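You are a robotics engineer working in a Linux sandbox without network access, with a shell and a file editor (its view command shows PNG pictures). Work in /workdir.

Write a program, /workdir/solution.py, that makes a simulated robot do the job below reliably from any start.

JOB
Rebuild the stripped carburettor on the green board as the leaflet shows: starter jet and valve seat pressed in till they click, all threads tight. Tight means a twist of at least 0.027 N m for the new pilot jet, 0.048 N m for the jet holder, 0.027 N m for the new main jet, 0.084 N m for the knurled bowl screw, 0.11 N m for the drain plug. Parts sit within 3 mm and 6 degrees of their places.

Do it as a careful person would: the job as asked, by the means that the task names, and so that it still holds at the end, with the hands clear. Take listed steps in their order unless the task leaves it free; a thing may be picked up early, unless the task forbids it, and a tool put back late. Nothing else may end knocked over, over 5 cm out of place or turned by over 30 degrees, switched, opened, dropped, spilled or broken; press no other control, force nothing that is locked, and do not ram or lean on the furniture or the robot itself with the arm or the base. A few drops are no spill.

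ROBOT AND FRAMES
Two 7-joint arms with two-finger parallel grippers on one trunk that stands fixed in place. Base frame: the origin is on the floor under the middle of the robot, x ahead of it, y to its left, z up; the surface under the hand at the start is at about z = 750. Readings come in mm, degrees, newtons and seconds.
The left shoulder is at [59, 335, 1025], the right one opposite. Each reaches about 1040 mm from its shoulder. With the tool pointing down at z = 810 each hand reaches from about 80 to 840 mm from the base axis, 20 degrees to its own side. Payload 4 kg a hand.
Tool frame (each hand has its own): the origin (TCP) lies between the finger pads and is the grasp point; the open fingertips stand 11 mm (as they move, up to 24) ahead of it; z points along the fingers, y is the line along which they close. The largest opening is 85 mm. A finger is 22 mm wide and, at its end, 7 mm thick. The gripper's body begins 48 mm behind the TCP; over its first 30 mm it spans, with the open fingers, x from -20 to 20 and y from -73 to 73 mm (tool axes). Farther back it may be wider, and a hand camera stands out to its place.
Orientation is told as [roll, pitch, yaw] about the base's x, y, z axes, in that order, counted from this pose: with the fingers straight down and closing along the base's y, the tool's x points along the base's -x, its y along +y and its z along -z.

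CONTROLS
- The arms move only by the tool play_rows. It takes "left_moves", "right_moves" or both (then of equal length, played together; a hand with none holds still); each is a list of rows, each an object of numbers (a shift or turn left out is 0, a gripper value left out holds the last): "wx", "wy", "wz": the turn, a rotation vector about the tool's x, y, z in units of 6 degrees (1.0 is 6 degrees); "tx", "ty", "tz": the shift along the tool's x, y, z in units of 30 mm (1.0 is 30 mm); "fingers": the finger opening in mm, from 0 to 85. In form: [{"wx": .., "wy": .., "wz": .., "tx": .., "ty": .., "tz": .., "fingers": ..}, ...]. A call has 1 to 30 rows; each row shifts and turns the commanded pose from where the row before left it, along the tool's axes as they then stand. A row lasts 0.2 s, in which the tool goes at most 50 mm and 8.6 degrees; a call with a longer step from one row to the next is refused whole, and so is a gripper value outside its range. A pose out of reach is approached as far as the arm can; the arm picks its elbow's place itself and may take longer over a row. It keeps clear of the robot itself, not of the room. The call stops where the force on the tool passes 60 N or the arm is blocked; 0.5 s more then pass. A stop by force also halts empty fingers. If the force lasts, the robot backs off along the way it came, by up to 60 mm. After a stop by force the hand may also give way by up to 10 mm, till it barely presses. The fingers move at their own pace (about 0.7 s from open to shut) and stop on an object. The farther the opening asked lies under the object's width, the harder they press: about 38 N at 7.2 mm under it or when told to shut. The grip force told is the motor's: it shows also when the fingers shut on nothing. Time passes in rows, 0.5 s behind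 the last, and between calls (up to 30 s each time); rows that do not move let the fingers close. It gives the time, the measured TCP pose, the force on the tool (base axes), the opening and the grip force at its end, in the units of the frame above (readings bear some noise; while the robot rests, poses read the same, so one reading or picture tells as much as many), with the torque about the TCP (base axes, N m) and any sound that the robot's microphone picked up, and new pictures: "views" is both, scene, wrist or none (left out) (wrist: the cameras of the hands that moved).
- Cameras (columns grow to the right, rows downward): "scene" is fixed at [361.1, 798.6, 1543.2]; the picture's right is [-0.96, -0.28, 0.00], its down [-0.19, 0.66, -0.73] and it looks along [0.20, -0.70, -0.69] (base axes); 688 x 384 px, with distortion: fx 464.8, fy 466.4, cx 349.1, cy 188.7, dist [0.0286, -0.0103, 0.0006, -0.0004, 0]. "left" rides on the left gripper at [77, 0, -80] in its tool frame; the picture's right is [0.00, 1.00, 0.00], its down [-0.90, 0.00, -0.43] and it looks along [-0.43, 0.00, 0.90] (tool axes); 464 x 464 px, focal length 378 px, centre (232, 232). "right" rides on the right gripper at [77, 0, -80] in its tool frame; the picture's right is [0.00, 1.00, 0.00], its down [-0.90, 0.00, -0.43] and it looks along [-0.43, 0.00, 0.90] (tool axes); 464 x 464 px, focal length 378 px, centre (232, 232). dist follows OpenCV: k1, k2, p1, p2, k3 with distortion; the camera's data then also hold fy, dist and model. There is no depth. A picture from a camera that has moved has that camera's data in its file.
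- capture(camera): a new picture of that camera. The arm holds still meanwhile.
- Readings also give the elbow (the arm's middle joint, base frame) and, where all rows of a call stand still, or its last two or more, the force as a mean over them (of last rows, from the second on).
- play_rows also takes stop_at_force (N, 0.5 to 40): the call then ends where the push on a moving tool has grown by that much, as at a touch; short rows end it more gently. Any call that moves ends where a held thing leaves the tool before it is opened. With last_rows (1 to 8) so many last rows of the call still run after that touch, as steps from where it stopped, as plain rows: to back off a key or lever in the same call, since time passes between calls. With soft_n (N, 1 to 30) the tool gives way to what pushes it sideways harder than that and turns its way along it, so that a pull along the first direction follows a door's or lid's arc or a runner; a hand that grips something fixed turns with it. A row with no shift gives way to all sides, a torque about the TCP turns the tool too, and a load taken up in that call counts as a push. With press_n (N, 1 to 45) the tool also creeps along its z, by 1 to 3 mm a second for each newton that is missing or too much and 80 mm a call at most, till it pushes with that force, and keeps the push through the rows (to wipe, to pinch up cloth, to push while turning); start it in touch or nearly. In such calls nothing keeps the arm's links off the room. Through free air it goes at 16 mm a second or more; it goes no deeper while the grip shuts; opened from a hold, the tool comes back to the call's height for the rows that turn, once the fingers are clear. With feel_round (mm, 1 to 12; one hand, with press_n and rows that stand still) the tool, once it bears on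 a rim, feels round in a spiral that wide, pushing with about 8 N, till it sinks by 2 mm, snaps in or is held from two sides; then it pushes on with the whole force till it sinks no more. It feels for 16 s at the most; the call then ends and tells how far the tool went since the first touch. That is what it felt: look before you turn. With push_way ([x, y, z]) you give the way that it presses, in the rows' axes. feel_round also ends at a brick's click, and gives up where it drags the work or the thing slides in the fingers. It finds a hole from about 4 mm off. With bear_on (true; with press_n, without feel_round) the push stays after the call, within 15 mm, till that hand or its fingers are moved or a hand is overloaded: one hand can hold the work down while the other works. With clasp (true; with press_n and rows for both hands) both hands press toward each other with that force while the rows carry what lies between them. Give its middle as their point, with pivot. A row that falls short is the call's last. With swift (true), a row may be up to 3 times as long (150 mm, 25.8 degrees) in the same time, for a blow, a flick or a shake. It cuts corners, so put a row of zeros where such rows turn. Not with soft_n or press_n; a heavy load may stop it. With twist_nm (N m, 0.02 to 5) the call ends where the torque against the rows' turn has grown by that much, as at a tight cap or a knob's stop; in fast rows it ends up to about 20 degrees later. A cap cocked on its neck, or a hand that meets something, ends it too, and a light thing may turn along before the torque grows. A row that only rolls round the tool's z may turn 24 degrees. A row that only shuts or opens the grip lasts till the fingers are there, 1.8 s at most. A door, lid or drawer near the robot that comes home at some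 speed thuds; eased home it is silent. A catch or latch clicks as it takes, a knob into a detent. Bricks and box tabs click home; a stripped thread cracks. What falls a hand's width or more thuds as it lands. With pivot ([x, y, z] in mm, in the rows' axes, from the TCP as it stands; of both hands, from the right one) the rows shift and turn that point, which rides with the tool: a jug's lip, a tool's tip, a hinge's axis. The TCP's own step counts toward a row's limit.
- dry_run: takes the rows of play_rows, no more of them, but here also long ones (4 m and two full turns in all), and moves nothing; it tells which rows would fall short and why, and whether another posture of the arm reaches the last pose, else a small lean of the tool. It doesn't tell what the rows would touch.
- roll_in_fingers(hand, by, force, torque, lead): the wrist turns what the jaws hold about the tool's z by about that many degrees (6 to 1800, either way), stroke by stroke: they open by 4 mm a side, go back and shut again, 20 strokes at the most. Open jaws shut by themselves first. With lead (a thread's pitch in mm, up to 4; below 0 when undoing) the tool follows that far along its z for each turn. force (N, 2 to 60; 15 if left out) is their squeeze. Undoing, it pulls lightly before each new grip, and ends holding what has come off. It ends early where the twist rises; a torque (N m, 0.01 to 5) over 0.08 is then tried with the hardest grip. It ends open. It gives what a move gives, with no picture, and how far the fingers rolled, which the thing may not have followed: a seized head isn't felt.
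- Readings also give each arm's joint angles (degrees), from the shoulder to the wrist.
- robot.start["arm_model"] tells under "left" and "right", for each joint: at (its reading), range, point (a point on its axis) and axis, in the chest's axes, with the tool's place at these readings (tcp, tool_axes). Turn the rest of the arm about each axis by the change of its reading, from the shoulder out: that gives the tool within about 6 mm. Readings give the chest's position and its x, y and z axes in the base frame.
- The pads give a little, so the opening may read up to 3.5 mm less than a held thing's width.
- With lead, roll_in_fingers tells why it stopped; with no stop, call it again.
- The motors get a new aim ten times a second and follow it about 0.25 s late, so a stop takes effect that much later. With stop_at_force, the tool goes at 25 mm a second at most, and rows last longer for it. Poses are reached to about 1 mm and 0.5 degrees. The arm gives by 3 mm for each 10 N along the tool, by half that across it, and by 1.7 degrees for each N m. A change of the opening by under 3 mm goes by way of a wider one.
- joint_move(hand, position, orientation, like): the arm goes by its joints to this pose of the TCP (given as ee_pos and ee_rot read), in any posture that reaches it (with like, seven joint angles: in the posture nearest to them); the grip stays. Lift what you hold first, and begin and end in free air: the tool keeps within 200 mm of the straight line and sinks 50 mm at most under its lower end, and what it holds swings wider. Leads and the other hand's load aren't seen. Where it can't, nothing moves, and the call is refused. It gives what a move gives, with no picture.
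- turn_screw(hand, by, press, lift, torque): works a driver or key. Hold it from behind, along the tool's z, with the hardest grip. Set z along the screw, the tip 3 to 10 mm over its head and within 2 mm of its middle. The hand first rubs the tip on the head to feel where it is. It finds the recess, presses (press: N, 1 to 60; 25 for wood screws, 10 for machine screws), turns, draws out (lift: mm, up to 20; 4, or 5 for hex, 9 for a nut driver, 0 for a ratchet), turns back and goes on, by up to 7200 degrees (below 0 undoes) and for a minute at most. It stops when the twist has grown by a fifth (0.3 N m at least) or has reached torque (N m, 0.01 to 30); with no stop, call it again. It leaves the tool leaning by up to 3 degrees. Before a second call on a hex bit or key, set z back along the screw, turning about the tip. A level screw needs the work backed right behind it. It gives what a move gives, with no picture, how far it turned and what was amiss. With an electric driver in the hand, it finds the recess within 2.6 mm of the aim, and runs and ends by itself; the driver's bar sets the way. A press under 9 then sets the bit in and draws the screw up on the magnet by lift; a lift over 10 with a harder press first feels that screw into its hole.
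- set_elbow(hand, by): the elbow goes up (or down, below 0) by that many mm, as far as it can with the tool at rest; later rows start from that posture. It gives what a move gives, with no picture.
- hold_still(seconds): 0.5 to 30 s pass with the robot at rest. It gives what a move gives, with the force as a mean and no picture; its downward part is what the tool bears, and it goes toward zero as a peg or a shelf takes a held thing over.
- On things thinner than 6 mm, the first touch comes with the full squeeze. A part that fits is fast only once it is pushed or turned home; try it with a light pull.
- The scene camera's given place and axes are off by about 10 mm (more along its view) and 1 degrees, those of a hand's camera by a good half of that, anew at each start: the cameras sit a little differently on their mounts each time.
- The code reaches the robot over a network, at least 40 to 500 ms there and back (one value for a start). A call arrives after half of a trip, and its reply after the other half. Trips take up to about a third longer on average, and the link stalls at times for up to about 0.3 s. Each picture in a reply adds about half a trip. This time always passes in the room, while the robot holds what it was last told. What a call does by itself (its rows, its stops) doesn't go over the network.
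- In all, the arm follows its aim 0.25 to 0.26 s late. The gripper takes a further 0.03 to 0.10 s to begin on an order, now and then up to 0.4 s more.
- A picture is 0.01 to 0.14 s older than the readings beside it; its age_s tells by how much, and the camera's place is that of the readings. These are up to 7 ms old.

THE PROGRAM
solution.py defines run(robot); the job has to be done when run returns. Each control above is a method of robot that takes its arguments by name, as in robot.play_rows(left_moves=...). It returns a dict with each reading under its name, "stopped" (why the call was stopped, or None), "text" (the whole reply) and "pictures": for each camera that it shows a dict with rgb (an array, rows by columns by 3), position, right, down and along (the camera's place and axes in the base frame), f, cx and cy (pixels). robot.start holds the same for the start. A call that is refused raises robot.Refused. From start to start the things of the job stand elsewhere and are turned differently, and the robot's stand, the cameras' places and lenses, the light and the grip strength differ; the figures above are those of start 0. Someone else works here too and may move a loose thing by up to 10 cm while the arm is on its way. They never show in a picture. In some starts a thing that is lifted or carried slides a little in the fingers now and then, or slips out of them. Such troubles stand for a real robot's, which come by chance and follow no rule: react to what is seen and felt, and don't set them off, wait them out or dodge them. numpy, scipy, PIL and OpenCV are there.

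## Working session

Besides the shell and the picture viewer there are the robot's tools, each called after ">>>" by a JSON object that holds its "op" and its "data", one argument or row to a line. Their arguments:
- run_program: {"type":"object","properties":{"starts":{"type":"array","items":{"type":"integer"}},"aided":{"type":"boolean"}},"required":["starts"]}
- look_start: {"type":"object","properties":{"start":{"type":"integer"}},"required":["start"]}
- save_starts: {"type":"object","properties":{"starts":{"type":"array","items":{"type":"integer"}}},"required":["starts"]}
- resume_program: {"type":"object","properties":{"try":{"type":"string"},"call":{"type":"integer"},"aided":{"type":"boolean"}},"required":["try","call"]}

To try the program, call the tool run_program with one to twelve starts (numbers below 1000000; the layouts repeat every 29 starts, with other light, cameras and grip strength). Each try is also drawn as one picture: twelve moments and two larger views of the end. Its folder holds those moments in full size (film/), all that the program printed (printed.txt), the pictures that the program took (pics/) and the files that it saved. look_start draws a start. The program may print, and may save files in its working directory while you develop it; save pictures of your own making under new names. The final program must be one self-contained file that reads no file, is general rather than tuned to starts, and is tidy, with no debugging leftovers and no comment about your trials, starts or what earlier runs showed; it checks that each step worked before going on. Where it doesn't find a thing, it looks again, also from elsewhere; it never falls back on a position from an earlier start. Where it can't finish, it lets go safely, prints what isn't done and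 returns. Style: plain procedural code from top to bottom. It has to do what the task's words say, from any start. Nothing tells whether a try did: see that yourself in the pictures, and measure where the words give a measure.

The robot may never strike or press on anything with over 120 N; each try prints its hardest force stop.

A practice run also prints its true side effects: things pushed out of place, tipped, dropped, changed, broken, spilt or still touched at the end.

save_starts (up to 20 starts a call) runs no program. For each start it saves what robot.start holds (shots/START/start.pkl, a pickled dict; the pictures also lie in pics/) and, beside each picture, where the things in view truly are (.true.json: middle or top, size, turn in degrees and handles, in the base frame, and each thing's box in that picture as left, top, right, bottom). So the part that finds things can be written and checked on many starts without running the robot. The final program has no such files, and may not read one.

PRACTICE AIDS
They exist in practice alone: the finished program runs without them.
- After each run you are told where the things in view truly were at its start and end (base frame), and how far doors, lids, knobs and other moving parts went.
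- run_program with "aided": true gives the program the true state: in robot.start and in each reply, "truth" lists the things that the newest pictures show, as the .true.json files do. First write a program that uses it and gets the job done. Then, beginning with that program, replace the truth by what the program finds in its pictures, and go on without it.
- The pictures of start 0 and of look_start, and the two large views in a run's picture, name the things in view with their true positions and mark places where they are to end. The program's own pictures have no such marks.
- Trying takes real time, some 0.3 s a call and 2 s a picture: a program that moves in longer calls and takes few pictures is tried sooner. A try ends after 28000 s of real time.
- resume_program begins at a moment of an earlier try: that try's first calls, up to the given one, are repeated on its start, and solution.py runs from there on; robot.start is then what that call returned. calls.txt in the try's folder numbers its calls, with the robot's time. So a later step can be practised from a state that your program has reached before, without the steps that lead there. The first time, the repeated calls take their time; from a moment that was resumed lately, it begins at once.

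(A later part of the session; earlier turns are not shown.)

```bash
cd /workdir && cat src/20_shapes.py src/25_models.py src/30_vision.py
```

```text
# ---------------------------------------------------------------- shapes
# A shape is a set of convex solids, with points along every edge that a picture can show.

def ring(diameter, x=0.0, y=0.0, sides=24):
    a = np.arange(sides) * 2 * np.pi / sides
    return np.c_[x + diameter / 2 * np.cos(a), y + diameter / 2 * np.sin(a)]


def hexagon(across_flats):
    return ring(across_flats / np.cos(np.pi / 6), sides=6)


def rectangle(x0, x1, y0, y1, radius=0.0):
    corners = [(x1 - radius, y1 - radius), (x0 + radius, y1 - radius),
               (x0 + radius, y0 + radius), (x1 - radius, y0 + radius)]
    if not radius:
        return np.array(corners, float)
    return np.array([(x + radius * np.cos(a), y + radius * np.sin(a)) for i, (x, y) in enumerate(corners)
                     for a in (i + np.linspace(0, 1, 4)) * np.pi / 2])


def edge(a, b, normal_1, normal_2, sharp, spacing):
    """Rows of: point, tangent, the normals of both faces, sharpness, length stood for."""
    length = np.linalg.norm(b - a)
    count = int(np.ceil(length / spacing))
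    points = a + (np.arange(count)[:, None] + 0.5) / count * (b - a)
    return np.c_[points, np.tile(np.r_[(b - a) / length, normal_1, normal_2, sharp, length / count], (count, 1))]


def mark(outline, z, normal=Z, spacing=2.0):
    """A closed line on a flat face, such as the mouth of a hole."""
    corners = np.c_[outline, np.full(len(outline), z)]
    lines = [edge(a, b, normal, normal, 1, spacing) for a, b in zip(corners, np.roll(corners, -1, 0))]
    return {"edges": np.vstack(lines), "solids": []}


def prism(outline, z0, z1, spacing=1.5, sharp=True):
    low = np.c_[outline, np.full(len(outline), z0)]
    ahead, rise = np.roll(low, -1, 0), (z1 - z0) * Z
    normals = np.array([unit(np.cross(b - a, Z)) for a, b in zip(low, ahead)])
    lines = []
    for a, b, normal, before in zip(low, ahead, normals, np.roll(normals, 1, 0)):
        lines += [edge(a, b, normal, -Z, sharp, spacing), edge(a + rise, b + rise, normal, Z, sharp, spacing),
                  edge(a, a + rise, normal, before, sharp and normal @ before < 0.4, spacing)]
    planes = np.vstack([np.c_[normals, (normals * low).sum(1)], [0, 0, 1, z1], [0, 0, -1, -z0]])
    return {"edges": np.vstack(lines), "solids": [{"planes": planes, "corners": np.vstack([low, low + rise])}]}


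def box(x0, x1, y0, y1, z0, z1, spacing=3.0):
    return prism(rectangle(x0, x1, min(y0, y1), max(y0, y1)), z0, z1, spacing)


def rounded_box(x0, x1, y0, y1, z0, z1, radius):
    """A box with rounded edges, of which pictures show only the outline."""
    low, high = np.array([x0, min(y0, y1), z0]) + radius, np.array([x1, max(y0, y1), z1]) - radius
    eighth = [unit(v) for v in ((1, 0, 0), (0, 1, 0), (0, 0, 1), (1, 1, 0), (1, 0, 1), (0, 1, 1), (1, 1, 1))]
    corners = np.array([np.where(np.array(signs) > 0, high, low) + radius * v * signs
                        for signs in product((-1, 1), repeat=3) for v in eighth])
    hull = ConvexHull(corners)
    normals = hull.equations[:, :3]
    lines = [edge(*corners[np.delete(face, k)], normals[i], normals[j], 0, 2.0)
             for i, face in enumerate(hull.simplices) for k, j in enumerate(hull.neighbors[i])
             if i < j and normals[i] @ normals[j] < 0.9999]
    planes = np.unique(np.round(hull.equations * [1, 1, 1, -1], 5), axis=0)
    return {"edges": np.vstack(lines), "solids": [{"planes": planes, "corners": corners}]}


def joined(*shapes):
    return {"edges": np.vstack([s["edges"] for s in shapes]), "solids": [b for s in shapes for b in s["solids"]]}


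def unlined(shape):
    """The shape as something that only hides and obstructs."""
    return {"edges": shape["edges"][:0], "solids": shape["solids"]}


def placed(shape, pose):
    rotation, edges = pose[:3, :3], shape["edges"].copy()
    edges[:, :3] = apply(pose, edges[:, :3])
    edges[:, 3:12] = (edges[:, 3:12].reshape(-1, 3) @ rotation.T).reshape(-1, 9)
    solids = []
    for solid in shape["solids"]:
        normals = solid["planes"][:, :3] @ rotation.T
        solids.append({"planes": np.c_[normals, solid["planes"][:, 3] + normals @ pose[:3, 3]],
                       "corners": apply(pose, solid["corners"])})
    return {"edges": edges, "solids": solids}


def hidden(points, eye, solids, margin=-0.2):
    """Which points have a solid between themselves and the eye."""
    result = np.zeros(len(points), bool)
    for solid in solids:
        normals = solid["planes"][:, :3]
        outside = points @ normals.T - solid["planes"][:, 3] - margin
        rate = (eye - points) @ normals.T + 1e-9
        crossing = -outside / rate
        enter = np.where(rate < 0, crossing, 0).max(1)
        leave = np.where(rate > 0, crossing, 1).min(1)
        result |= np.maximum(enter, 0) < np.minimum(leave, 1)
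    return result


def finger_blocks(gap):
    """The fingers and their links in the tool frame, at this opening: x, y and z ranges."""
    tip, half = fingertip(gap), gap / 2
    return [block for s in (-1, 1) for block in (
        (-11, 11, s * half, s * (half + 7), tip - 38, tip - 2.8),
        (-8.5, 8.5, s * half, s * (half + 7), tip - 4, tip),
        (-8, 8, s * half, s * (half + 13), tip - 40, tip - 11),
        (-19.5, 19.5, s * half, s * (half + 16), -50, tip - 38),
        (-14, 14, s * half, s * (half * 0.75 + 42), -50, tip - 44))]


def block_solid(x0, x1, y0, y1, z0, z1):
    low, high = np.array([x0, min(y0, y1), z0], float), np.array([x1, max(y0, y1), z1], float)
    corners = np.array([[x, y, z] for x in (x0, x1) for y in (y0, y1) for z in (z0, z1)], float)
    return {"planes": np.r_[np.c_[np.eye(3), high], np.c_[-np.eye(3), -low]], "corners": corners}


def blocks(*ranges):
    """Boxes that only hide and obstruct."""
    return {"edges": np.zeros((0, 14)), "solids": [block_solid(*r) for r in ranges]}


Z_TO_X = frame(rotation=turn(90 * Y))
FINGER_STRIP = placed(mark(rectangle(0, 34.35, -2.63, 2.63), 0.0, spacing=1.0), Z_TO_X)


def turned_part(*sections, bore=0.0):
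    """A part made of (outline, top) sections stacked from its foot, with a hole in its top."""
    tops = [0.0] + [top for _, top in sections]
    pieces = [prism(outline, z0, z1, 0.8) for (outline, z1), z0 in zip(sections, tops)]
    return joined(*pieces, *([mark(ring(bore), tops[-1], spacing=0.8)] if bore else []))


# ---------------------------------------------------------------- the carburettor and its parts
# The body's frame lies under its stand, x toward the intake. A part's frame lies at its foot.

DECK = 103.2
BARREL_Z = 76.5


def boss(x, y, diameter, bottom, top, bore):
    return joined(prism(ring(diameter, x, y), bottom, top), mark(ring(bore, x, y), top, spacing=1.5))


def tube(diameter, x0, x1):
    return placed(prism(ring(diameter), x0, x1, 3.0), shifted(Z_TO_X, BARREL_Z * Z))


BODY = joined(
    boss(5, 0, 15, DECK, DECK + 16, 7.4), boss(-15, 0, 14, DECK, DECK + 10, 8.8),
    boss(22, 0, 9, DECK, DECK + 8, 5), boss(-22, -19, 9, DECK, DECK + 8, 5),
    *[boss(s * 46.3, 0, 10.2, 95, DECK + 1.7, 5) for s in (-1, 1)],
    *[box(-8, 26, s * 14.2, s * 17.9, DECK, DECK + 5) for s in (-1, 1)],
    *[box(-34.5, -25.5, s * 7.5, s * 10.5, DECK, 129) for s in (-1, 1)],
    mark(rectangle(-34.6, 34.6, -23.6, 23.6, 4), DECK + 5, spacing=3),
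    prism(rectangle(-42.1, 42.1, -31, 31, 9), DECK - 6, DECK, 3.0),
    tube(33.3, 53.3, 67.3), tube(40.4, 50.3, 53.3), tube(44.7, -54.2, -40), box(-60, 60, -55, 55, 0, 11.5, 6),
    unlined(tube(34, -40, 50)), unlined(prism(ring(46), 10, 70)))

SHAPES = {
    "starter jet": turned_part((ring(4), 6.5), (ring(6), 21), bore=2.3),
    "pilot jet": turned_part((ring(4.4), 6), (ring(7.2), 15.4)),
    "valve seat": turned_part((ring(8.6), 4.5), (ring(11), 14), bore=5.5),
    "jet holder": turned_part((ring(5.8), 7), (hexagon(10), 19), bore=4.5),
    "main jet": turned_part((ring(3.9), 4.5), (hexagon(8), 12), bore=2),
    "float needle": turned_part((ring(3.5), 3), (ring(4.9), 14), (ring(2.4), 16)),
    "jet baffle": turned_part((ring(17.4), 13), bore=12.5),
    "drain plug": turned_part((ring(9), 6.5), (ring(16.5), 8), (hexagon(13.7), 18)),
    "bowl screw": turned_part((ring(4), 48), (ring(12.7), 59)),
    "copper washer": turned_part((ring(17), 2), bore=10.8),
    "twin float": joined(
        *[rounded_box(-11, 30.7, s * 10, s * 22.5, 0, 21.2, 4) for s in (-1, 1)],
        box(-15.85, -7.7, -16.2, 16.2, 21.6, 22.4, 1.0), box(-30.5, -15.85, -6.6, 6.6, 21.6, 22.4, 1.0),
        placed(prism(ring(2.8, sides=12), -12.1, 12.1, 1.0, False), frame((-28.9, 0, 23.4), turn(90 * X)))),
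    "gasket": joined(
        mark(rectangle(-41, 41, -29.75, 29.75, 8), 2), mark(rectangle(-37, 37, -26, 26, 4), 2),
        blocks(*[(-37, 37, s * 26, s * 29.75, 0, 2) for s in (-1, 1)], (37, 41, -26, 26, 0, 2), (-41, -37, -26, 26, 0, 2))),
    "float bowl": joined(
        prism(rectangle(-40.2, 40.2, -29.2, 29.2, 7.75), 0, 36.3, 3), boss(0, 0, 23.1, 39, 46.4, 19.4),
        mark(rectangle(-37.65, 37.65, -26.65, 26.65, 6), 39, spacing=3), blocks((-36, 36, -25, 25, 36, 39)),
        *[boss(s * 46.5, 0, 10, 0, 38, 5.5) for s in (-1, 1)]),
    "intake collar": joined(prism(ring(49.5, sides=36), -7, 7), mark(ring(37, sides=36), 7),
                            mark(ring(37, sides=36), -7, -Z)),
}


# ---------------------------------------------------------------- pictures and edge fitting

def look(hand):
    return make_view(call("capture", camera=hand)["pictures"][hand], hand, tool(hand), opening(hand))


def make_view(picture, hand, measured, gap):
    """A hand's picture. The steady offset between the camera's reported place and the tool's is taken out."""
    axes = Rotation.from_matrix(np.c_[picture["right"], picture["down"], picture["along"]]).as_matrix()
    nominal = frame(CAMERA_PLACE, Rotation.from_matrix(CAMERA_AXES).as_matrix())
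    reported = frame(picture["position"], axes)
    state["offsets"][hand].append((reported @ inverse(nominal))[:3, 3] - measured[:3, 3])
    reported = shifted(reported, -np.median(state["offsets"][hand], axis=0))
    hand_pose = reported @ inverse(nominal)
    rgb = picture["rgb"].astype(np.float32) / 255
    return {"hand": hand, "gap": gap, "reported": reported, "tool": hand_pose, "f": picture["f"],
            "centre": np.array([picture["cx"], picture["cy"]]) - 0.5, "rgb": rgb,
            "smooth": cv2.GaussianBlur(np.sqrt(rgb), (0, 0), 0.6),
            "gripper": placed(blocks(*finger_blocks(gap)), hand_pose)["solids"]}


def camera(view, mount=None):
    mount = state["mount"][view["hand"]] if mount is None else mount
    return view["reported"] @ frame(mount[:3], turn(mount[3:]))


def project(view, points, eye=None):
    eye = camera(view) if eye is None else eye
    local = (np.asarray(points, float) - eye[:3, 3]) @ eye[:3, :3]
    return view["centre"] + view["f"] * local[..., :2] / np.maximum(local[..., 2:], 1.0)


def sight(view, pixels):
    """The eye and the directions in which it sees these pixels."""
    eye, flat = camera(view), (np.asarray(pixels, float) - view["centre"]) / view["f"]
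    return eye[:3, 3], np.concatenate([flat, np.ones_like(flat[..., :1])], -1) @ eye[:3, :3].T


def on_level(view, pixels, z):
    eye, rays = sight(view, pixels)
    return eye + rays * (z - eye[2]) / rays[..., 2:]


def in_picture(view, pixels, margin=3):
    return ((pixels > margin) & (pixels < np.array(view["rgb"].shape[1::-1]) - 1 - margin)).all(-1)


def sample(image, pixels):
    pixels = pixels.astype(np.float32)
    return cv2.remap(image, pixels[..., 0], pixels[..., 1], cv2.INTER_CUBIC, borderMode=cv2.BORDER_REPLICATE)


def shown_edges(view, shape, pose, others=()):
    """The shape's edge points that this view should show, in the shape's frame."""
    eye = camera(view)[:3, 3]
    local_eye, edges = apply(inverse(pose), eye), shape["edges"]
    toward = local_eye - edges[:, :3]
    first, second = (toward * edges[:, 6:9]).sum(1) > 0, (toward * edges[:, 9:12]).sum(1) > 0
    edges = edges[(first != second) | (first & second & (edges[:, 12] > 0))]
    edges = edges[~hidden(edges[:, :3], local_eye, shape["solids"])]
    points = apply(pose, edges[:, :3])
    blocked = hidden(points, eye, others) | hidden(points, eye, view["gripper"] if shape["solids"] else (), 0.3)
    return edges[~blocked & in_picture(view, project(view, points))]


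def find_edges(view, edges, pose, reach):
    """Search across each projected edge for a step in colour: its place, normal and strength."""
    pixels = project(view, apply(pose, edges[:, :3]))
    along = project(view, apply(pose, edges[:, :3] + 0.1 * edges[:, 3:6])) - pixels
    normals = along[:, ::-1] * [1, -1] / (np.linalg.norm(along, axis=1, keepdims=True) + 1e-9)
    offsets = np.arange(-reach - 1, reach + 1.01, 0.25)
    profile = sample(view["smooth"], pixels[:, None] + offsets[:, None] * normals[:, None])
    slope, offsets = np.linalg.norm(profile[:, 4:] - profile[:, :-4], axis=2), offsets[3:-3]
    before, here, after = slope[:, :-2], slope[:, 1:-1], slope[:, 2:]
    merit = ((here >= before) & (here > after)) * np.sqrt(here) * np.exp(-0.5 * (offsets / reach) ** 2)
    best = np.arange(len(edges)), merit.argmax(1)
    bend = np.minimum(before[best] - 2 * here[best] + after[best], -1e-6)
    offset = offsets[best[1]] + np.clip(0.125 * (before[best] - after[best]) / bend, -0.25, 0.25)
    strength = np.clip(here[best] / 0.06 - 0.15, 0, 1) * (merit[best] > 0)
    return pixels + offset[:, None] * normals, normals, strength


def fit_edges(sights, guess, spread, reaches, others=()):
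    """Adjust parameters till the shapes' edges lie on those in the pictures.

    sights(parameters) lists (view, camera pose, shape, shape's pose); spread says how far each parameter
    may be off. Returns the parameters and the share of the edges' length that was matched.
    """
    guess, spread = np.array(guess, float), np.array(spread, float)
    values = guess.copy()
    for reach in reaches:
        found = []
        for view, eye, shape, pose in sights(values):
            view = dict(view, reported=view["reported"] @ inverse(camera(view)) @ eye)
            edges = shown_edges(view, shape, pose, others)
            found.append((edges, *find_edges(view, edges, pose, reach)) if len(edges) else None)
        if not any(found):
            return values, 0.0

        def misses(parameters):
            return np.concatenate([((project(view, apply(pose, f[0][:, :3]), eye) - f[1]) * f[2]).sum(1)
                                   for (view, eye, _, pose), f in zip(sights(parameters), found) if f])

        length = np.concatenate([f[0][:, 13] for f in found if f])
        strength = np.concatenate([f[3] for f in found if f])
        miss = misses(values)
        slopes = np.array([(misses(values + change) - miss) / 0.01 for change in 0.01 * np.eye(len(values))]).T
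        change = np.zeros(len(values))
        for _ in range(4):
            weights = np.sqrt(length) * strength / (1 + ((miss + slopes @ change) / (reach / 3)) ** 2)
            change = np.linalg.solve(slopes.T * weights @ slopes + np.diag(spread ** -2),
                                     (guess - values) * spread ** -2 - slopes.T @ (weights * miss))
        values, miss = values + change, miss + slopes @ change
    return values, float((length * strength * np.exp(-(miss / 0.9) ** 2)).sum() / length.sum())


def nudged(pose, change):
    return frame(pose[:3, 3] + change[:3], turn(change[3:6]) @ pose[:3, :3])


def fit_pose(views, shape, pose, spread, reaches=(5, 3, 2, 1.5), others=()):
    """Refine a shape's pose; spread is how far it may be off along and about the base's axes."""
    def sights(change):
        moved = nudged(pose, change)
        return [(view, eye, shape, moved) for view, eye in zip(views, eyes)]

    eyes = [camera(view) for view in views]
    change, match = fit_edges(sights, np.zeros(6), spread, reaches, others)
    return nudged(pose, change), match


def finger_sights(view, mount, gap):
    """The pale strips on the fingers' flanks, whose place on the hand is known."""
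    return [(view, camera(view, mount), FINGER_STRIP,
             view["tool"] @ frame((11.0, s * (gap / 2 + 4.27), fingertip(gap) - 2.8))) for s in (-1, 1)]


def mount_from_fingers(views):
    """How the camera sits on its mount, from the strips on the fingers: a wide search, then a fit."""
    across, deep = np.arange(-13, 13.1, 1.0), np.arange(-14, 14.1, 2.0)
    shifts = np.stack(np.meshgrid(across, across, deep), -1).reshape(-1, 3)
    edges = FINGER_STRIP["edges"][::3]
    outward = 1.2 * np.cross(edges[:, 3:6], edges[:, 6:9])
    score = np.zeros(len(shifts))
    for view in views:
        grey = view["smooth"].mean(2)
        for _, eye, _, pose in finger_sights(view, np.zeros(6), view["gap"]):
            inner, outer = (sample(grey, project(view, apply(pose, edges[:, :3] + s * outward)
                                                 - (shifts @ eye[:3, :3].T)[:, None], eye)) for s in (-1, 1))
            score += np.clip(inner - outer, -0.08, 0.08).sum(1)

    def sights(values):
        return [s for view, slack in zip(views, values[6:]) for s in finger_sights(view, values[:6], view["gap"] + slack)]

    guess = np.r_[shifts[score.argmax()], np.zeros(3 + len(views))]
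    values, match = fit_edges(sights, guess, [3] * 3 + [0.6] * 3 + [0.25] * len(views), (7, 5, 3, 2, 1.5, 1.5))
    return values[:6], match
```

```bash
cd /workdir && cat src/dev_util.py src/dev_x.py src/dev_survey.py; cat tools/dev.py tools/show.py
```

```text
import pickle, time
np.set_printoptions(suppress=True, precision=2, linewidth=200)
PICS=[]
def print(*a,**k):
    with open('log.txt','a') as f: f.write(' '.join(str(x) for x in a)+'\n')
def snap(hand,name=''):
    p=call('capture',camera=hand)['pictures'][hand]
    v=make_view(p,hand,tool(hand),opening(hand))
    PICS.append(dict(p,tool=tool(hand),hand=hand,w=opening(hand),name=name))
    pickle.dump(PICS,open('pics.pkl','wb'))
    return v
def say(tag,hand,r=None,ref=np.eye(4),text=False):
    T=inverse(ref)@tool(hand); n=state['now']
    tip=apply(T,fingertip(opening(hand))*Z)
    print(tag,'tip',tip,'tilt %.1f yaw %.1f'%(angle_between(T[:3,2],-Z),yaw_of(T)),'w',opening(hand),'g',n[hand+'_grip_force'],'F',force(hand),'M',n[hand+'_torque'],'t',n['t'],'| stop:',r and r['stopped'] and r['stopped'].split('; the commanded')[0].split('hand): ')[-1])
    if r:
        known=('_ee_','contact_force','_torque','gripper_width','grip_force','joint angles','_elbow','chest','mean force','joints allow','stopped in')
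        extra={k:v for k,v in r.items() if k not in('t','text','pictures','stopped','truth') and not any(s in k for s in known)}
        if extra: print('    ',extra)
        if text: print('    TEXT',[l for l in r['text'].split('\n') if not l.startswith(('left_','right_','chest','t:'))])
def setup0(robot):
    begin(robot)
    state['mount']['left']=np.array([2.3,2.8,-0.1,0.27,-0.43,-0.06]); state['mount']['right']=np.array([5.2,1.1,-2.4,0.27,0.11,-0.2])
    state['body']=frame((510.7,-25.6,762.1),turn(150*Z))
def settle(hand,goal,tol=0.5,tries=4,verbose=False):
    for k in range(tries):
        e=goal[:3,3]-tool(hand)[:3,3]; a=np.linalg.norm(turn_of(goal[:3,:3].T@tool(hand)[:3,:3]))
        if verbose: print('   settle',e,round(a,2))
        if np.linalg.norm(e)<tol and a<0.5: break
        move(hand,goal)
def grip(hand,w,n=4):
    return play(hand,[row(fingers=w)]*n)
def tip_at(point,R,gap,x=0):
    return frame(np.array(point)-R@[x,0,fingertip(gap)],R)
def aim(point,yaw,dist=150,lean=0):
    R=pointing_down(yaw,lean)
    return frame(np.array(point)-R@(CAMERA_PLACE+dist*CAMERA_AXES[:,2]),R)
def locate(hand,name,xy,yaws,z=762,spin=0,h=10):
    vs=[]
    for k,y in enumerate(yaws):
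        g=tip_at([*xy,z+h+35],pointing_down(y),30)
        (travel if k==0 else move)(hand,g,fingers=30); vs.append(snap(hand,name))
    p,m=fit_pose(vs,SHAPES[name],frame([*xy,z],turn(spin*Z)),[2,2,.3,.01,.01,20])
    print(name,p[:3,3],yaw_of(p),m)
    return p
def in_hand(hand,name,rel):
    v=snap(hand,name+' held')
    p,m=fit_pose([v],SHAPES[name],v['tool']@rel,[1,1,.3,2,2,10],(4,3,2,1.5))
    r=inverse(v['tool'])@p
    print('held',r[:3,3],r[:3,2],'was',rel[:3,3],round(m,2))
    return r

def pick(h,name,p,yaw,tipz,x=0,width=7,shut=0,extra=12,rel_only=False):
    R=pointing_down(yaw)
    g=tip_at(apply(p,[0,0,tipz]),R,width,x=x)
    move(h,shifted(g,12*Z),fingers=width+extra); settle(h,shifted(g,12*Z),.7,2)
    move(h,g); settle(h,g,.6,3)
    r=grip(h,shut); say('shut',h,r,p)
    rel=inverse(tool(h))@p
    move(h,shifted(g,40*Z))
    return in_hand(h,name,rel)
def over(h,rel,mouth,yaw,gap=3):
    B=state['body']; R=pointing_down(heading(B[:3,0])+yaw)
    g=frame(apply(B,mouth)+gap*Z-R@rel[:3,3],R)
    travel(h,shifted(g,30*Z)); settle(h,shifted(g,30*Z),.7,2); move(h,g); settle(h,g,.6,3); foot('over',h,rel)
def foot(tag,h,rel,r=None,text=False):
    say(tag,h,r,state['body'],text); print('      foot',apply(inverse(state['body'])@tool(h),rel[:3,3])-DECK*Z)
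def measure(h,name,xyz,yaws,spin=0,H=45):
    B=state['body']; vs=[]
    for y in yaws:
        g=tip_at(apply(B,[xyz[0],xyz[1],DECK+H]),pointing_down(heading(B[:3,0])+y),30)
        move(h,g,fingers=30); vs.append(snap(h,name))
    B2,m=fit_pose(vs,BODY,B,[2,2,.5,.1,.1,2])
    res=[fit_pose(vs,SHAPES[name],B2@frame(np.array(xyz)+(DECK+dz)*Z,turn(spin*Z)),[.5,.5,3,.01,.01,20],others=placed(BODY,B2)['solids']) for dz in(-3,0,3)]
    p,m2=max(res,key=lambda r:r[1]); q=inverse(B2)@p
    print('measure',name,q[:3,3]-DECK*Z,'yaw %.0f'%yaw_of(q),round(m2,2),'body',(inverse(B)@B2)[:3,3],round(m,2))
    state['body']=B2
    return q

def roll(h,xy,tipz,yaw,width,**kw):
    B=state['body']
    g=tip_at(apply(B,[*xy,DECK+tipz]),pointing_down(heading(B[:3,0])+yaw),width)
    move(h,shifted(g,12*Z),fingers=width+8); settle(h,shifted(g,12*Z),.7,2); move(h,g); settle(h,g,.5,4); say('at',h,ref=shifted(B,DECK*Z))
    r=call('roll_in_fingers',hand=h,**kw); say('rolled',h,r,shifted(B,DECK*Z),True)
    move(h,shifted(tool(h),20*Z))
def mz(h,n=8):
    return np.mean([play(h,[row()])[h+'_torque'][2] for _ in range(n)])
def trace(h,xy,tipz,yaw,width,shut,steps,n=8):
    B=state['body']
    g=tip_at(apply(B,[*xy,DECK+tipz]),pointing_down(heading(B[:3,0])+yaw),width)
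    move(h,shifted(g,12*Z),fingers=width+8); settle(h,shifted(g,12*Z),.7,2); move(h,g); settle(h,g,.5,4); say('at',h,ref=shifted(B,DECK*Z))
    print('free %.3f'%mz(h,16)); r=grip(h,shut); say('shut',h,r,shifted(B,DECK*Z)); print('held %.3f'%mz(h,n))
    for s in steps:
        r=play(h,[row(rotation=(0,0,s))]); m=mz(h,n); print(s,'yaw %.1f Mz %.3f'%(yaw_of(inverse(B)@tool(h)),m),force(h),r.get('heard'),opening(h))
    snap(h,'turned')
    grip(h,width+8); move(h,shifted(tool(h),20*Z))
_call=call
def call(name,**a):
    t0=time.time(); s0=state['now']['t']; r=_call(name,**a)
    with open('times.txt','a') as f: f.write('%s %.2f %.2f\n'%(name,time.time()-t0,state['now']['t']-s0))
    if r.get('heard'): print('      HEARD',r['heard'],r.get('t'))
    return r
def touch(h,point,yaw,w=0,tag='',ref=None,f=3):
    B=state['body'] if ref is None else ref
    g=tip_at(apply(B,point),pointing_down(heading(B[:3,0])+yaw),w)
    travel(h,shifted(g,20*Z),fingers=w); settle(h,shifted(g,20*Z),.7,2); move(h,shifted(g,4*Z)); settle(h,shifted(g,4*Z),.5,3)
    r=play(h,[row((0,0,.7))]*20,stop_at_force=f); r=call('hold_still',seconds=1); say('touch '+tag,h,None,B)
    move(h,shifted(tool(h),25*Z))
def strokes(h,xy,tipz,yaw,width,squeeze,half,x,count,lead=0,n=6,limit=.03):
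    B=state['body']
    def pose(a,z): return tip_at(apply(B,[*xy,DECK+z]),pointing_down(heading(B[:3,0])+yaw+a),width,x=x)
    g=pose(half,tipz)
    move(h,shifted(g,15*Z),fingers=width+6); settle(h,shifted(g,15*Z),.7,2); move(h,g)
    k=int(np.ceil(2*half/8))
    for i in range(count):
        settle(h,pose(half,tipz-i*lead),.6,3)
        grip(h,width-squeeze,3); w=opening(h); gf=state['now'][h+'_grip_force']; f0=force(h)
        r=play(h,[row(rotation=(0,0,2*half/k))]*k,pivot=[x,0,0]); m=mz(h,n)
        print(i,'w',w,opening(h),'g',gf,'Mz %.3f'%m,f0,force(h),r['stopped'])
        grip(h,width+5,2)
        if abs(m)>limit: break
        play(h,[row(rotation=(0,0,-2*half/k))]*k,pivot=[x,0,0])
    move(h,shifted(tool(h),20*Z))
def fine(h,xy,tipz,yaw,width,squeeze,half,x,count,step=6,n=6):
    B=state['body']
    def pose(a,z): return tip_at(apply(B,[*xy,DECK+z]),pointing_down(heading(B[:3,0])+yaw+a),width,x=x)
    g=pose(half,tipz)
    move(h,shifted(g,15*Z),fingers=width+6); settle(h,shifted(g,15*Z),.7,2); move(h,g)
    k=int(np.ceil(2*half/step))
    for i in range(count):
        settle(h,pose(half,tipz),.6,3)
        grip(h,width-squeeze,3); w=opening(h); gf=state['now'][h+'_grip_force']; out=[]
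        for j in range(k):
            r=play(h,[row(rotation=(0,0,2*half/k))],pivot=[x,0,0]); m=mz(h,n); f=(tool(h)[:3,:3].T@force(h))
            out.append('%.0f(%.1f)'%(1000*(m+x*f[1]/1000*-1*-1),f[1]))
        print(i,'w',w,opening(h),'g',gf,' '.join(out))
        grip(h,width+5,2)
        play(h,[row(rotation=(0,0,-2*half/10))]*10,pivot=[x,0,0])
    move(h,shifted(tool(h),20*Z))
def refit(h,yaws,xy=(0,0),H=50):
    B=state['body']; vs=[]
    for k,y in enumerate(yaws):
        g=tip_at(apply(B,[*xy,DECK+H]),pointing_down(heading(B[:3,0])+y),10)
        (move if k else travel)(h,g); vs.append(snap(h,'body'))
    B2,m=fit_pose(vs,BODY,B,[3,3,.1,.05,.05,3],(8,5,3,2,1.5)); print('body',(inverse(B)@B2)[:3,3],'%.1f'%yaw_of(inverse(B)@B2),round(m,2)); state['body']=B2
def DB(): return shifted(state['body'],DECK*Z)
def rif(h,**kw):
    r=call('roll_in_fingers',hand=h,**kw); say('rolled %s'%kw,h,r,DB())
    return r
def calib(h):
    g=aim([560,60*SIDE[h],762],0 if h=='left' else 0,260); vs=[]
    move(h,g,fingers=85); vs.append(snap(h,'cal')); grip(h,20,1); vs.append(snap(h,'cal'))
    m,match=mount_from_fingers(vs); state['mount'][h]=m; print('mount',m,round(match,2))
def setupx(robot,h):
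    begin(robot); state['body']=frame((510.7,-25.6,762.1),turn(150*Z))
    park('right' if h=='left' else 'left'); calib(h)
def which(robot):
    y=robot.start['left_ee_pos']
    return int(np.argmin([np.linalg.norm(np.subtract(y,k)) for k in ([421.8,182.9,1121.1],[427.5,169,1123.2],[440.9,131.1,1097.4],[447.7,105.3,1084.8],[361.1,105.2,1144.3],[421.8,183.2,1118.5],[429.5,164.5,1068.5])]))
def uyaw(h,point,u):
    return heading(np.array(point)-state['shoulder'][h])+u
def locate2(h,name,pose,yaws,top,spread=[3,3,.3,.01,.01,5],gap=30):
    vs=[]
    for k,y in enumerate(yaws):
        g=tip_at(pose[:3,3]+(top+35)*Z,pointing_down(y),gap)
        (travel if k==0 else move)(h,g,fingers=gap); vs.append(snap(h,name))
    p,m=fit_pose(vs,SHAPES[name],pose,spread,(8,5,3,2,1.5)); print(name,p[:3,3],'yaw %.1f tilt %.1f'%(yaw_of(p),angle_between(p[:3,2],Z)),round(m,2))
    return p
def goto(h,g,back=15,fingers=None,way=None):
    a=shifted(g,back*(Z if way is None else way))
    travel(h,a,fingers=fingers); settle(h,a,.7,2); move(h,g); settle(h,g,.6,2)
def take(h,name,p,g,width,extra=10):
    goto(h,g,25,width+extra,-g[:3,2]); r=grip(h,0,3); say('shut',h,r,p); rel=inverse(tool(h))@p
    move(h,shifted(g,45*Z)); say('up',h,None,p)
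    return in_hand(h,name,rel)
def down(h,rel,mm,f=4,step=1.2):
    r=play(h,[row((0,0,step))]*int(mm/step),stop_at_force=f); foot('touch',h,rel,r); return r
def fast(h,width,pitch,count,twist=None,sweep=300,press=None,shut=0):
    k=int(np.ceil(sweep/24)); kw={'twist_nm':twist} if twist else {}
    for i in range(count):
        y0=state['now'][h+'_joint angles'][6]
        r=play(h,[row(fingers=shut)]+[row((0,0,pitch*sweep/360/k),(0,0,sweep/k))]*k,**kw)
        d=abs(state['now'][h+'_joint angles'][6]-y0); say('stroke %d %.0f'%(i,d),h,r,DB())
        k2=max(1,int(np.ceil(d/24)))
        r2=play(h,[row(fingers=width+8)]+[row(rotation=(0,0,-d/k2))]*k2)
        if r['stopped']: return d
def thread_in(h,n,rel,mouth,gap=3):
    B=state['body']; m=apply(B,mouth); R=pointing_down(uyaw(h,m,335))
    goto(h,frame(m+gap*Z-R@rel[:3,3],R),25); foot('over',h,rel); snap(h,'over')
def fast(h,xy,floor,width,pitch,count,twist=None,period=60,press=0):
    """returns degrees turned"""
    total=0; kw={'twist_nm':twist} if twist else {}
    y00=yaw_of(tool(h)); out=[]
    for i in range(count):
        u0=present_wrist_turn(h); k=13; sweep=300
        r=play(h,[row(fingers=0)]+[row((0,0,(pitch*sweep/360+press)/k),(0,0,sweep/k))]*k,**kw)
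        d=u0-present_wrist_turn(h); total+=d; T=inverse(DB())@tool(h); tip=apply(T,fingertip(width)*Z)
        out.append('%.0f w%.1f z%.1f Mz%.2f F%s%s'%(d,opening(h),tip[2],r[h+'_torque'][2],np.round(force(h)),' STOP' if r['stopped'] else ''))
        grip(h,width*1.16+5,1)
        back=period*np.floor((345-present_wrist_turn(h))/period)
        g=tip_at(apply(state['body'],[*xy,DECK+max(floor,tip[2]-2)]),pointing_down(yaw_of(tool(h))+back),width)
        rows=rows_between(tool(h),frame(g[:3,3],turn(-back*Z)@g[:3,:3]),0,45); k=max(1,int(np.ceil(back/24)))
        play(h,rows+[row(rotation=(0,0,-back/k))]*k)
        if r['stopped']: break
    print('fast',twist,'total %.0f'%total,'; '.join(out))
    return total
def scan(h,xy,floor,width,twists,period=60,step=3):
    for tw in twists:
        u0=present_wrist_turn(h); r=play(h,[row(fingers=0)]+[row(rotation=(0,0,step))]*12,twist_nm=tw)
        d=u0-present_wrist_turn(h); m=r[h+'_torque'][2]; print('   scan',tw,'turned %.1f w %.1f Mz %.2f %.3f'%(d,opening(h),m,mz(h,3)),bool(r['stopped']))
        grip(h,width*1.16+5,1)

def e_threads(robot,twist):
    h='left'; setupx(robot,h); refit(h,(0,70))
    n='jet holder'
    p=locate(h,n,(643,-18),(70,160),spin=-62)
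    rel=pick(h,n,p,178,12,width=10)
    thread_in(h,n,rel,[5,0,DECK+16]); down(h,rel,12,5)
    fast(h,(5,0),21,10,.75,10,twist)
    move(h,shifted(tool(h),25*Z)); measure(h,n,[5,0,9],(70,0))
    n='main jet'
    p=locate(h,n,(677,255),(70,160),spin=114)
    rel=pick(h,n,p,174,6,width=8)
    thread_in(h,n,rel,[5,0,DECK+27.5]); down(h,rel,12,5)
    fast(h,(5,0),29.3,8,.7,10,twist)
    scan(h,(5,0),29.3,8,(.05,.08,.11,.14,.18,.25,.4))
    move(h,shifted(tool(h),25*Z)); measure(h,n,[5,0,23.5],(70,0),H=55)

def bowl_on(robot):
    h='right'; setupx(robot,h); refit(h,(0,70))
    n='float bowl'
    p=locate2(h,n,frame((484,-199,762),turn(60*Z)),(150,60),50,gap=70)
    rel=take(h,n,p,p@tip_at([0,0,20],pointing_down(0),58.4),58.4)
    B=state['body']; g=B@frame((0,0,DECK+2))@inverse(rel)
    goto(h,shifted(g,9*Z),35); down(h,rel,14,6)
    grip(h,66,2); move(h,shifted(tool(h),45*Z))
    return h,measure(h,n,[0,0,2],(70,0),H=85)[:3,3]

def e_screw(robot):
    h,bowl=bowl_on(robot)
    n='bowl screw'
    p=locate2(h,n,frame((675,-262,764)),(90,180),59)
    rel=take(h,n,p,p@tip_at([0,0,50.5],pointing_down(90),12.7),12.7); move(h,shifted(tool(h),90*Z))
    B=state['body']; m=apply(B,[46.4,0,DECK+40.5]); R=pointing_down(uyaw(h,m,335)); g=frame(m+3*Z-R@rel[:3,3],R)
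    travel(h,shifted(g,10*Z),height=1020); settle(h,shifted(g,10*Z),.7,2); move(h,g); settle(h,g,.5,3); foot('over',h,rel)
    down(h,rel,12,5,2); grip(h,20,2); snap(h,'dropped')
    g=tip_at(apply(B,[46.4,0,DECK+49]),R,12.7); move(h,g); settle(h,g,.5,2); snap(h,'at')
    fast(h,(46.4,0),43,12.7,.7,14,.07,10)
    scan(h,(46.4,0),43,12.7,(.08,.1,.12,.14,.18,.25))
    move(h,shifted(tool(h),30*Z)); measure(h,n,[46.4,0,-7],(70,0),H=85)
    roll(h,(46.4,0),43,heading(m-state['shoulder'][h])+250-150,12.7,by=90,torque=.11,lead=.1)
    measure(h,n,[46.4,0,-7],(70,0),H=85)

def e_plug(robot):
    h,bowl=bowl_on(robot)
    n='drain plug'
    p=locate2(h,n,frame((583,-335,762),turn(-56*Z)),(94,184),18,[2,2,.3,.01,.01,20])
    rel=take(h,n,p,p@tip_at([0,0,10.5],pointing_down(240),13.7),13.7)
    thread_in(h,n,rel,bowl+[0,0,46.4]); down(h,rel,14,5)
    fast(h,bowl[:2],52,13.7,1,10,.08)
    scan(h,bowl[:2],52,13.7,(.1,.12,.15,.18,.25,.4))
    move(h,shifted(tool(h),30*Z)); measure(h,n,bowl+[0,0,40-DECK],(70,0),H=90)

def e_collar(robot):
    h='right'; setupx(robot,h); refit(h,(0,70)); B=state['body']
    n='intake collar'
    p=locate2(h,n,frame((521,-285,787),turn(90*X)),(60,120),30,[3,3,1,3,3,8],60)
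    axis=p[:3,2]*np.sign(p[1,2])
    R=pointing_down(heading(axis),0); R=turn(25*np.cross(axis,Z)*-1)@R
    rel=take(h,n,p,tip_at(p[:3,3]+7*R[:,2],R,49.5),49.5)
    B=state['body']; c=apply(B,[60.9,0,BARREL_Z]); R=pointing_down(heading(-B[:3,0])); R=turn(25*np.cross(-B[:3,0],Z)*-1)@R
    g=frame(c-R@rel[:3,3],R); out=B[:3,0]; print('stretch',stretch(h,g),wrist_turn(h,g))
    goto(h,shifted(g,18*out),15,way=out); snap(h,'before'); foot('before',h,rel)
    for k in range(8):
        r=play(h,[row(R.T@-out*3)]+[row()]*3); print(k,(apply(inverse(B)@tool(h),rel[:3,3])),B[:3,:3].T@force(h),r['stopped'])
    snap(h,'on')
    grip(h,58,2); move(h,shifted(tool(h),-50*R[:,2])); vs=[snap(h,'after')]
    move(h,aim(c,heading(out)+180-70,200)); vs.append(snap(h,'after'))
    B2,m=fit_pose(vs,BODY,B,[3,3,.1,.05,.05,3],(12,8,5,3,2,1.5))
    p,m=fit_pose(vs,SHAPES[n],B2@frame((60.9,0,BARREL_Z-1),turn(90*Y)),[2,2,2,4,4,4],(12,8,5,3,2,1.5)); q=inverse(B2)@p; print('collar',q[:3,3],q[:3,2],m,(inverse(B)@B2)[:3,3])

def run(robot):
    [None,e_screw,lambda r:e_threads(r,.07),lambda r:e_threads(r,.07),e_screw,e_plug,e_collar][which(robot)](robot)
import pickle, time
def board_rough(robot):
    pts=[]
    for name,p in robot.start['pictures'].items():
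        if name=='scene': continue
        rgb=p['rgb'].astype(float)+4
        m=(rgb[...,1]>1.25*rgb[...,0])&(rgb[...,1]>1.05*rgb[...,2])
        m=ndimage.binary_opening(m,iterations=3)
        v,u=np.nonzero(m)
        d=p['along']+np.outer((u-231.5)/p['f'],p['right'])+np.outer((v-231.5)/p['f'],p['down'])
        q=p['position']+d*((762-p['position'][2])/d[:,2:])
        pts.append(q[(q[:,0]<900)&(abs(q[:,1])<600)])
    q=np.vstack(pts); lo,hi=np.percentile(q,[.2,99.8],axis=0)
    print('board',lo,hi)
    return (lo+hi)/2
def run(robot):
    begin(robot)
    b=board_rough(robot)
    pics=[]
    def sh(h):
        p=robot.capture(camera=h)['pictures'][h]; p['tool']=tool(h); p['hand']=h; p['w']=opening(h); pics.append(p)
    t0=time.time()
    park('right')
    for hand,ys in(('left',(400,285,170,55)),('right',(-405,-290,-175,-60))):
        for far in (0,1):
            for y in (ys[::-1] if far else ys):
                pt=np.array([b[0]+(0 if far else -30),b[1]+y,762])
                az=heading(pt-state['shoulder'][hand])
                yaw=180 if far else SIDE[hand]*max(0,SIDE[hand]*az+22)
                R=pointing_down(yaw)
                goal=within_reach(hand,frame(pt-R@(CAMERA_PLACE+285*CAMERA_AXES[:,2]),R))
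                r=move(hand,goal); 
                e=np.linalg.norm(tool(hand)[:3,3]-goal[:3,3])
                if e>3 or r['stopped']: print('off',hand,y,far,e,r['stopped'],r[hand+'_joint angles'],stretch(hand,goal))
                sh(hand)
        if hand=='left': park(hand)
    print('real',time.time()-t0)
    pickle.dump(pics,open('pics.pkl','wb'))
import time,sys,glob,pickle,json,os
sys.path.insert(0,'/workdir/tools')
for _f in sorted(glob.glob('/workdir/src/[0-9]*.py')): exec(compile(open(_f).read(),_f,'exec'))
from vw import tile
from truth import truth
np.set_printoptions(suppress=True,precision=2,linewidth=200)
class FakeRobot:
    def __init__(s,n): s.start=pickle.load(open(f'/workdir/shots/{n%29}/start.pkl','rb'))
def fake(n=0): begin(FakeRobot(n))
def load(path):
    P=pickle.load(open(path,'rb'))
    for h in HANDS: state['offsets'][h]=[]
    for rep in range(2):
        V=[dict(make_view(p,p['hand'],p['tool'] if 'tool' in p else frame(*p['tcp']),p['w']),name=p.get('name')) for p in P]
    return V
def draw(view,items,centre=None,half=40,s=5,others=(),text=None):
    if centre is None:
        centre=apply(items[0][1],np.vstack([b['corners'] for b in items[0][0]['solids']]).mean(0))
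    c=project(view,centre) if len(centre)==3 else np.array(centre,float)
    M=np.array([[s,0,(half-c[0])*s],[0,s,(half-c[1])*s]],float)
    im=cv2.warpAffine((view['rgb'][...,::-1]*255).astype(np.uint8),M,(int(2*half*s),)*2,flags=cv2.INTER_CUBIC)
    for shape,pose in items:
        e=shown_edges(view,shape,pose,others)
        for q in project(view,apply(pose,e[:,:3])):
            cv2.circle(im,tuple(int(v*16) for v in (M@np.r_[q,1])),14,(255,0,255),-1,cv2.LINE_AA,4)
    if text: cv2.putText(im,text,(2,14),0,.45,(0,255,255))
    return im
def mounts0():
    fake(0); state['mount']['left']=np.array([2.3,2.8,-0.1,0.27,-0.43,-0.06]); state['mount']['right']=np.array([5.2,1.1,-2.4,0.27,0.11,-0.2])
def opt(name,f,d,vs,pose,spread=[2,2,1,.01,.01,10],steps=(1,.5,.25),first=(8,5,3,2,1.5),reach=(1.5,)):
    d=np.array(d,float)
    pose,m=fit_pose(vs,f(d),pose,spread,first)
    for step in steps:
      for rep in range(2):
        for k in range(len(d)):
            for s in(-step,step):
                d2=d.copy(); d2[k]+=s
                p2,m2=fit_pose(vs,f(d2),pose,spread,reach)
                if m2>m+3e-4: d,pose,m=d2,p2,m2
    print(name,d,pose[:3,3],yaw_of(pose),angle_between(pose[:3,2],Z),round(m,2))
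    return d,pose
def fitdims(name,f,d,vs,pose,spread,dspread,reaches=(8,5,3,2,1.5,1.5)):
    """Gauss-Newton on dimensions and pose; edge rows must keep their count under small changes"""
    d=np.array(d,float); d0=d.copy(); ch=np.zeros(6); sp=np.r_[spread,dspread]
    for reach in reaches:
        sh=f(d); sh['edges']=np.c_[sh['edges'],np.arange(len(sh['edges']))]; P=nudged(pose,ch)
        F=[]
        for v in vs:
            e=shown_edges(v,sh,P); F.append((e[:,14].astype(int),e[:,13],*find_edges(v,e,P,reach)))
        def miss(E,P): return np.concatenate([((project(v,apply(P,E[q[0],:3]))-q[2])*q[3]).sum(1) for v,q in zip(vs,F)])
        m=miss(sh['edges'],P); J=[(miss(sh['edges'],nudged(pose,ch+c))-m)/.01 for c in .01*np.eye(6)]
        for k in range(len(d)):
            for s in(1e-4,-1e-4):
                E=f(d+s*np.eye(len(d))[k])['edges']
                if len(E)==len(sh['edges']) and abs(E[:,:3]-sh['edges'][:,:3]).max()<.01: J.append((miss(E,P)-m)/s); break
            else: J.append(0*m); print('stuck',k)
        J=np.array(J).T; L=np.concatenate([q[1] for q in F]); S=np.concatenate([q[4] for q in F]); x=np.zeros(len(sp))
        for _ in range(4):
            w=np.sqrt(L)*S/(1+((m+J@x)/(reach/3))**2)
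            x=np.linalg.solve(J.T*w@J+np.diag(sp**-2.),-np.r_[ch,d-d0]*sp**-2.-J.T@(w*m))
        ch+=x[:6]; d+=x[6:]
    P=nudged(pose,ch); print(name,d,P[:3,3],'yaw %.1f tilt %.1f'%(yaw_of(P),angle_between(P[:3,2],Z)),'match %.2f'%fit_pose(vs,f(d),P,spread,(1.5,))[1])
    return d,P
"""show.py RUN [indices] : crops round the fingertips"""
import sys
exec(open('/workdir/tools/dev.py').read())
run=glob.glob(f'/workdir/runs/{int(sys.argv[1]):03d}_start{sys.argv[2]}')[0]
P=pickle.load(open(run+'/pics.pkl','rb'))
idx=eval(sys.argv[3]) if len(sys.argv)>3 else range(len(P))
half=int(sys.argv[4]) if len(sys.argv)>4 else 70
n=int(sys.argv[5]) if len(sys.argv)>5 else 4
size=min(1500//n,500)
ims=[]
for i in idx:
    p=P[i]; c=(232,min(300 if half<150 else 232,464-half))
    im=p['rgb'][c[1]-half:c[1]+half,c[0]-half:c[0]+half,::-1]
    im=cv2.resize(im,(size,size),interpolation=cv2.INTER_CUBIC)
    cv2.putText(im,f"{i} {p.get('name','')}",(2,14),0,.5,(0,255,255))
    ims.append(im)
cv2.imwrite('/workdir/v/a.png',tile(ims,n))
```

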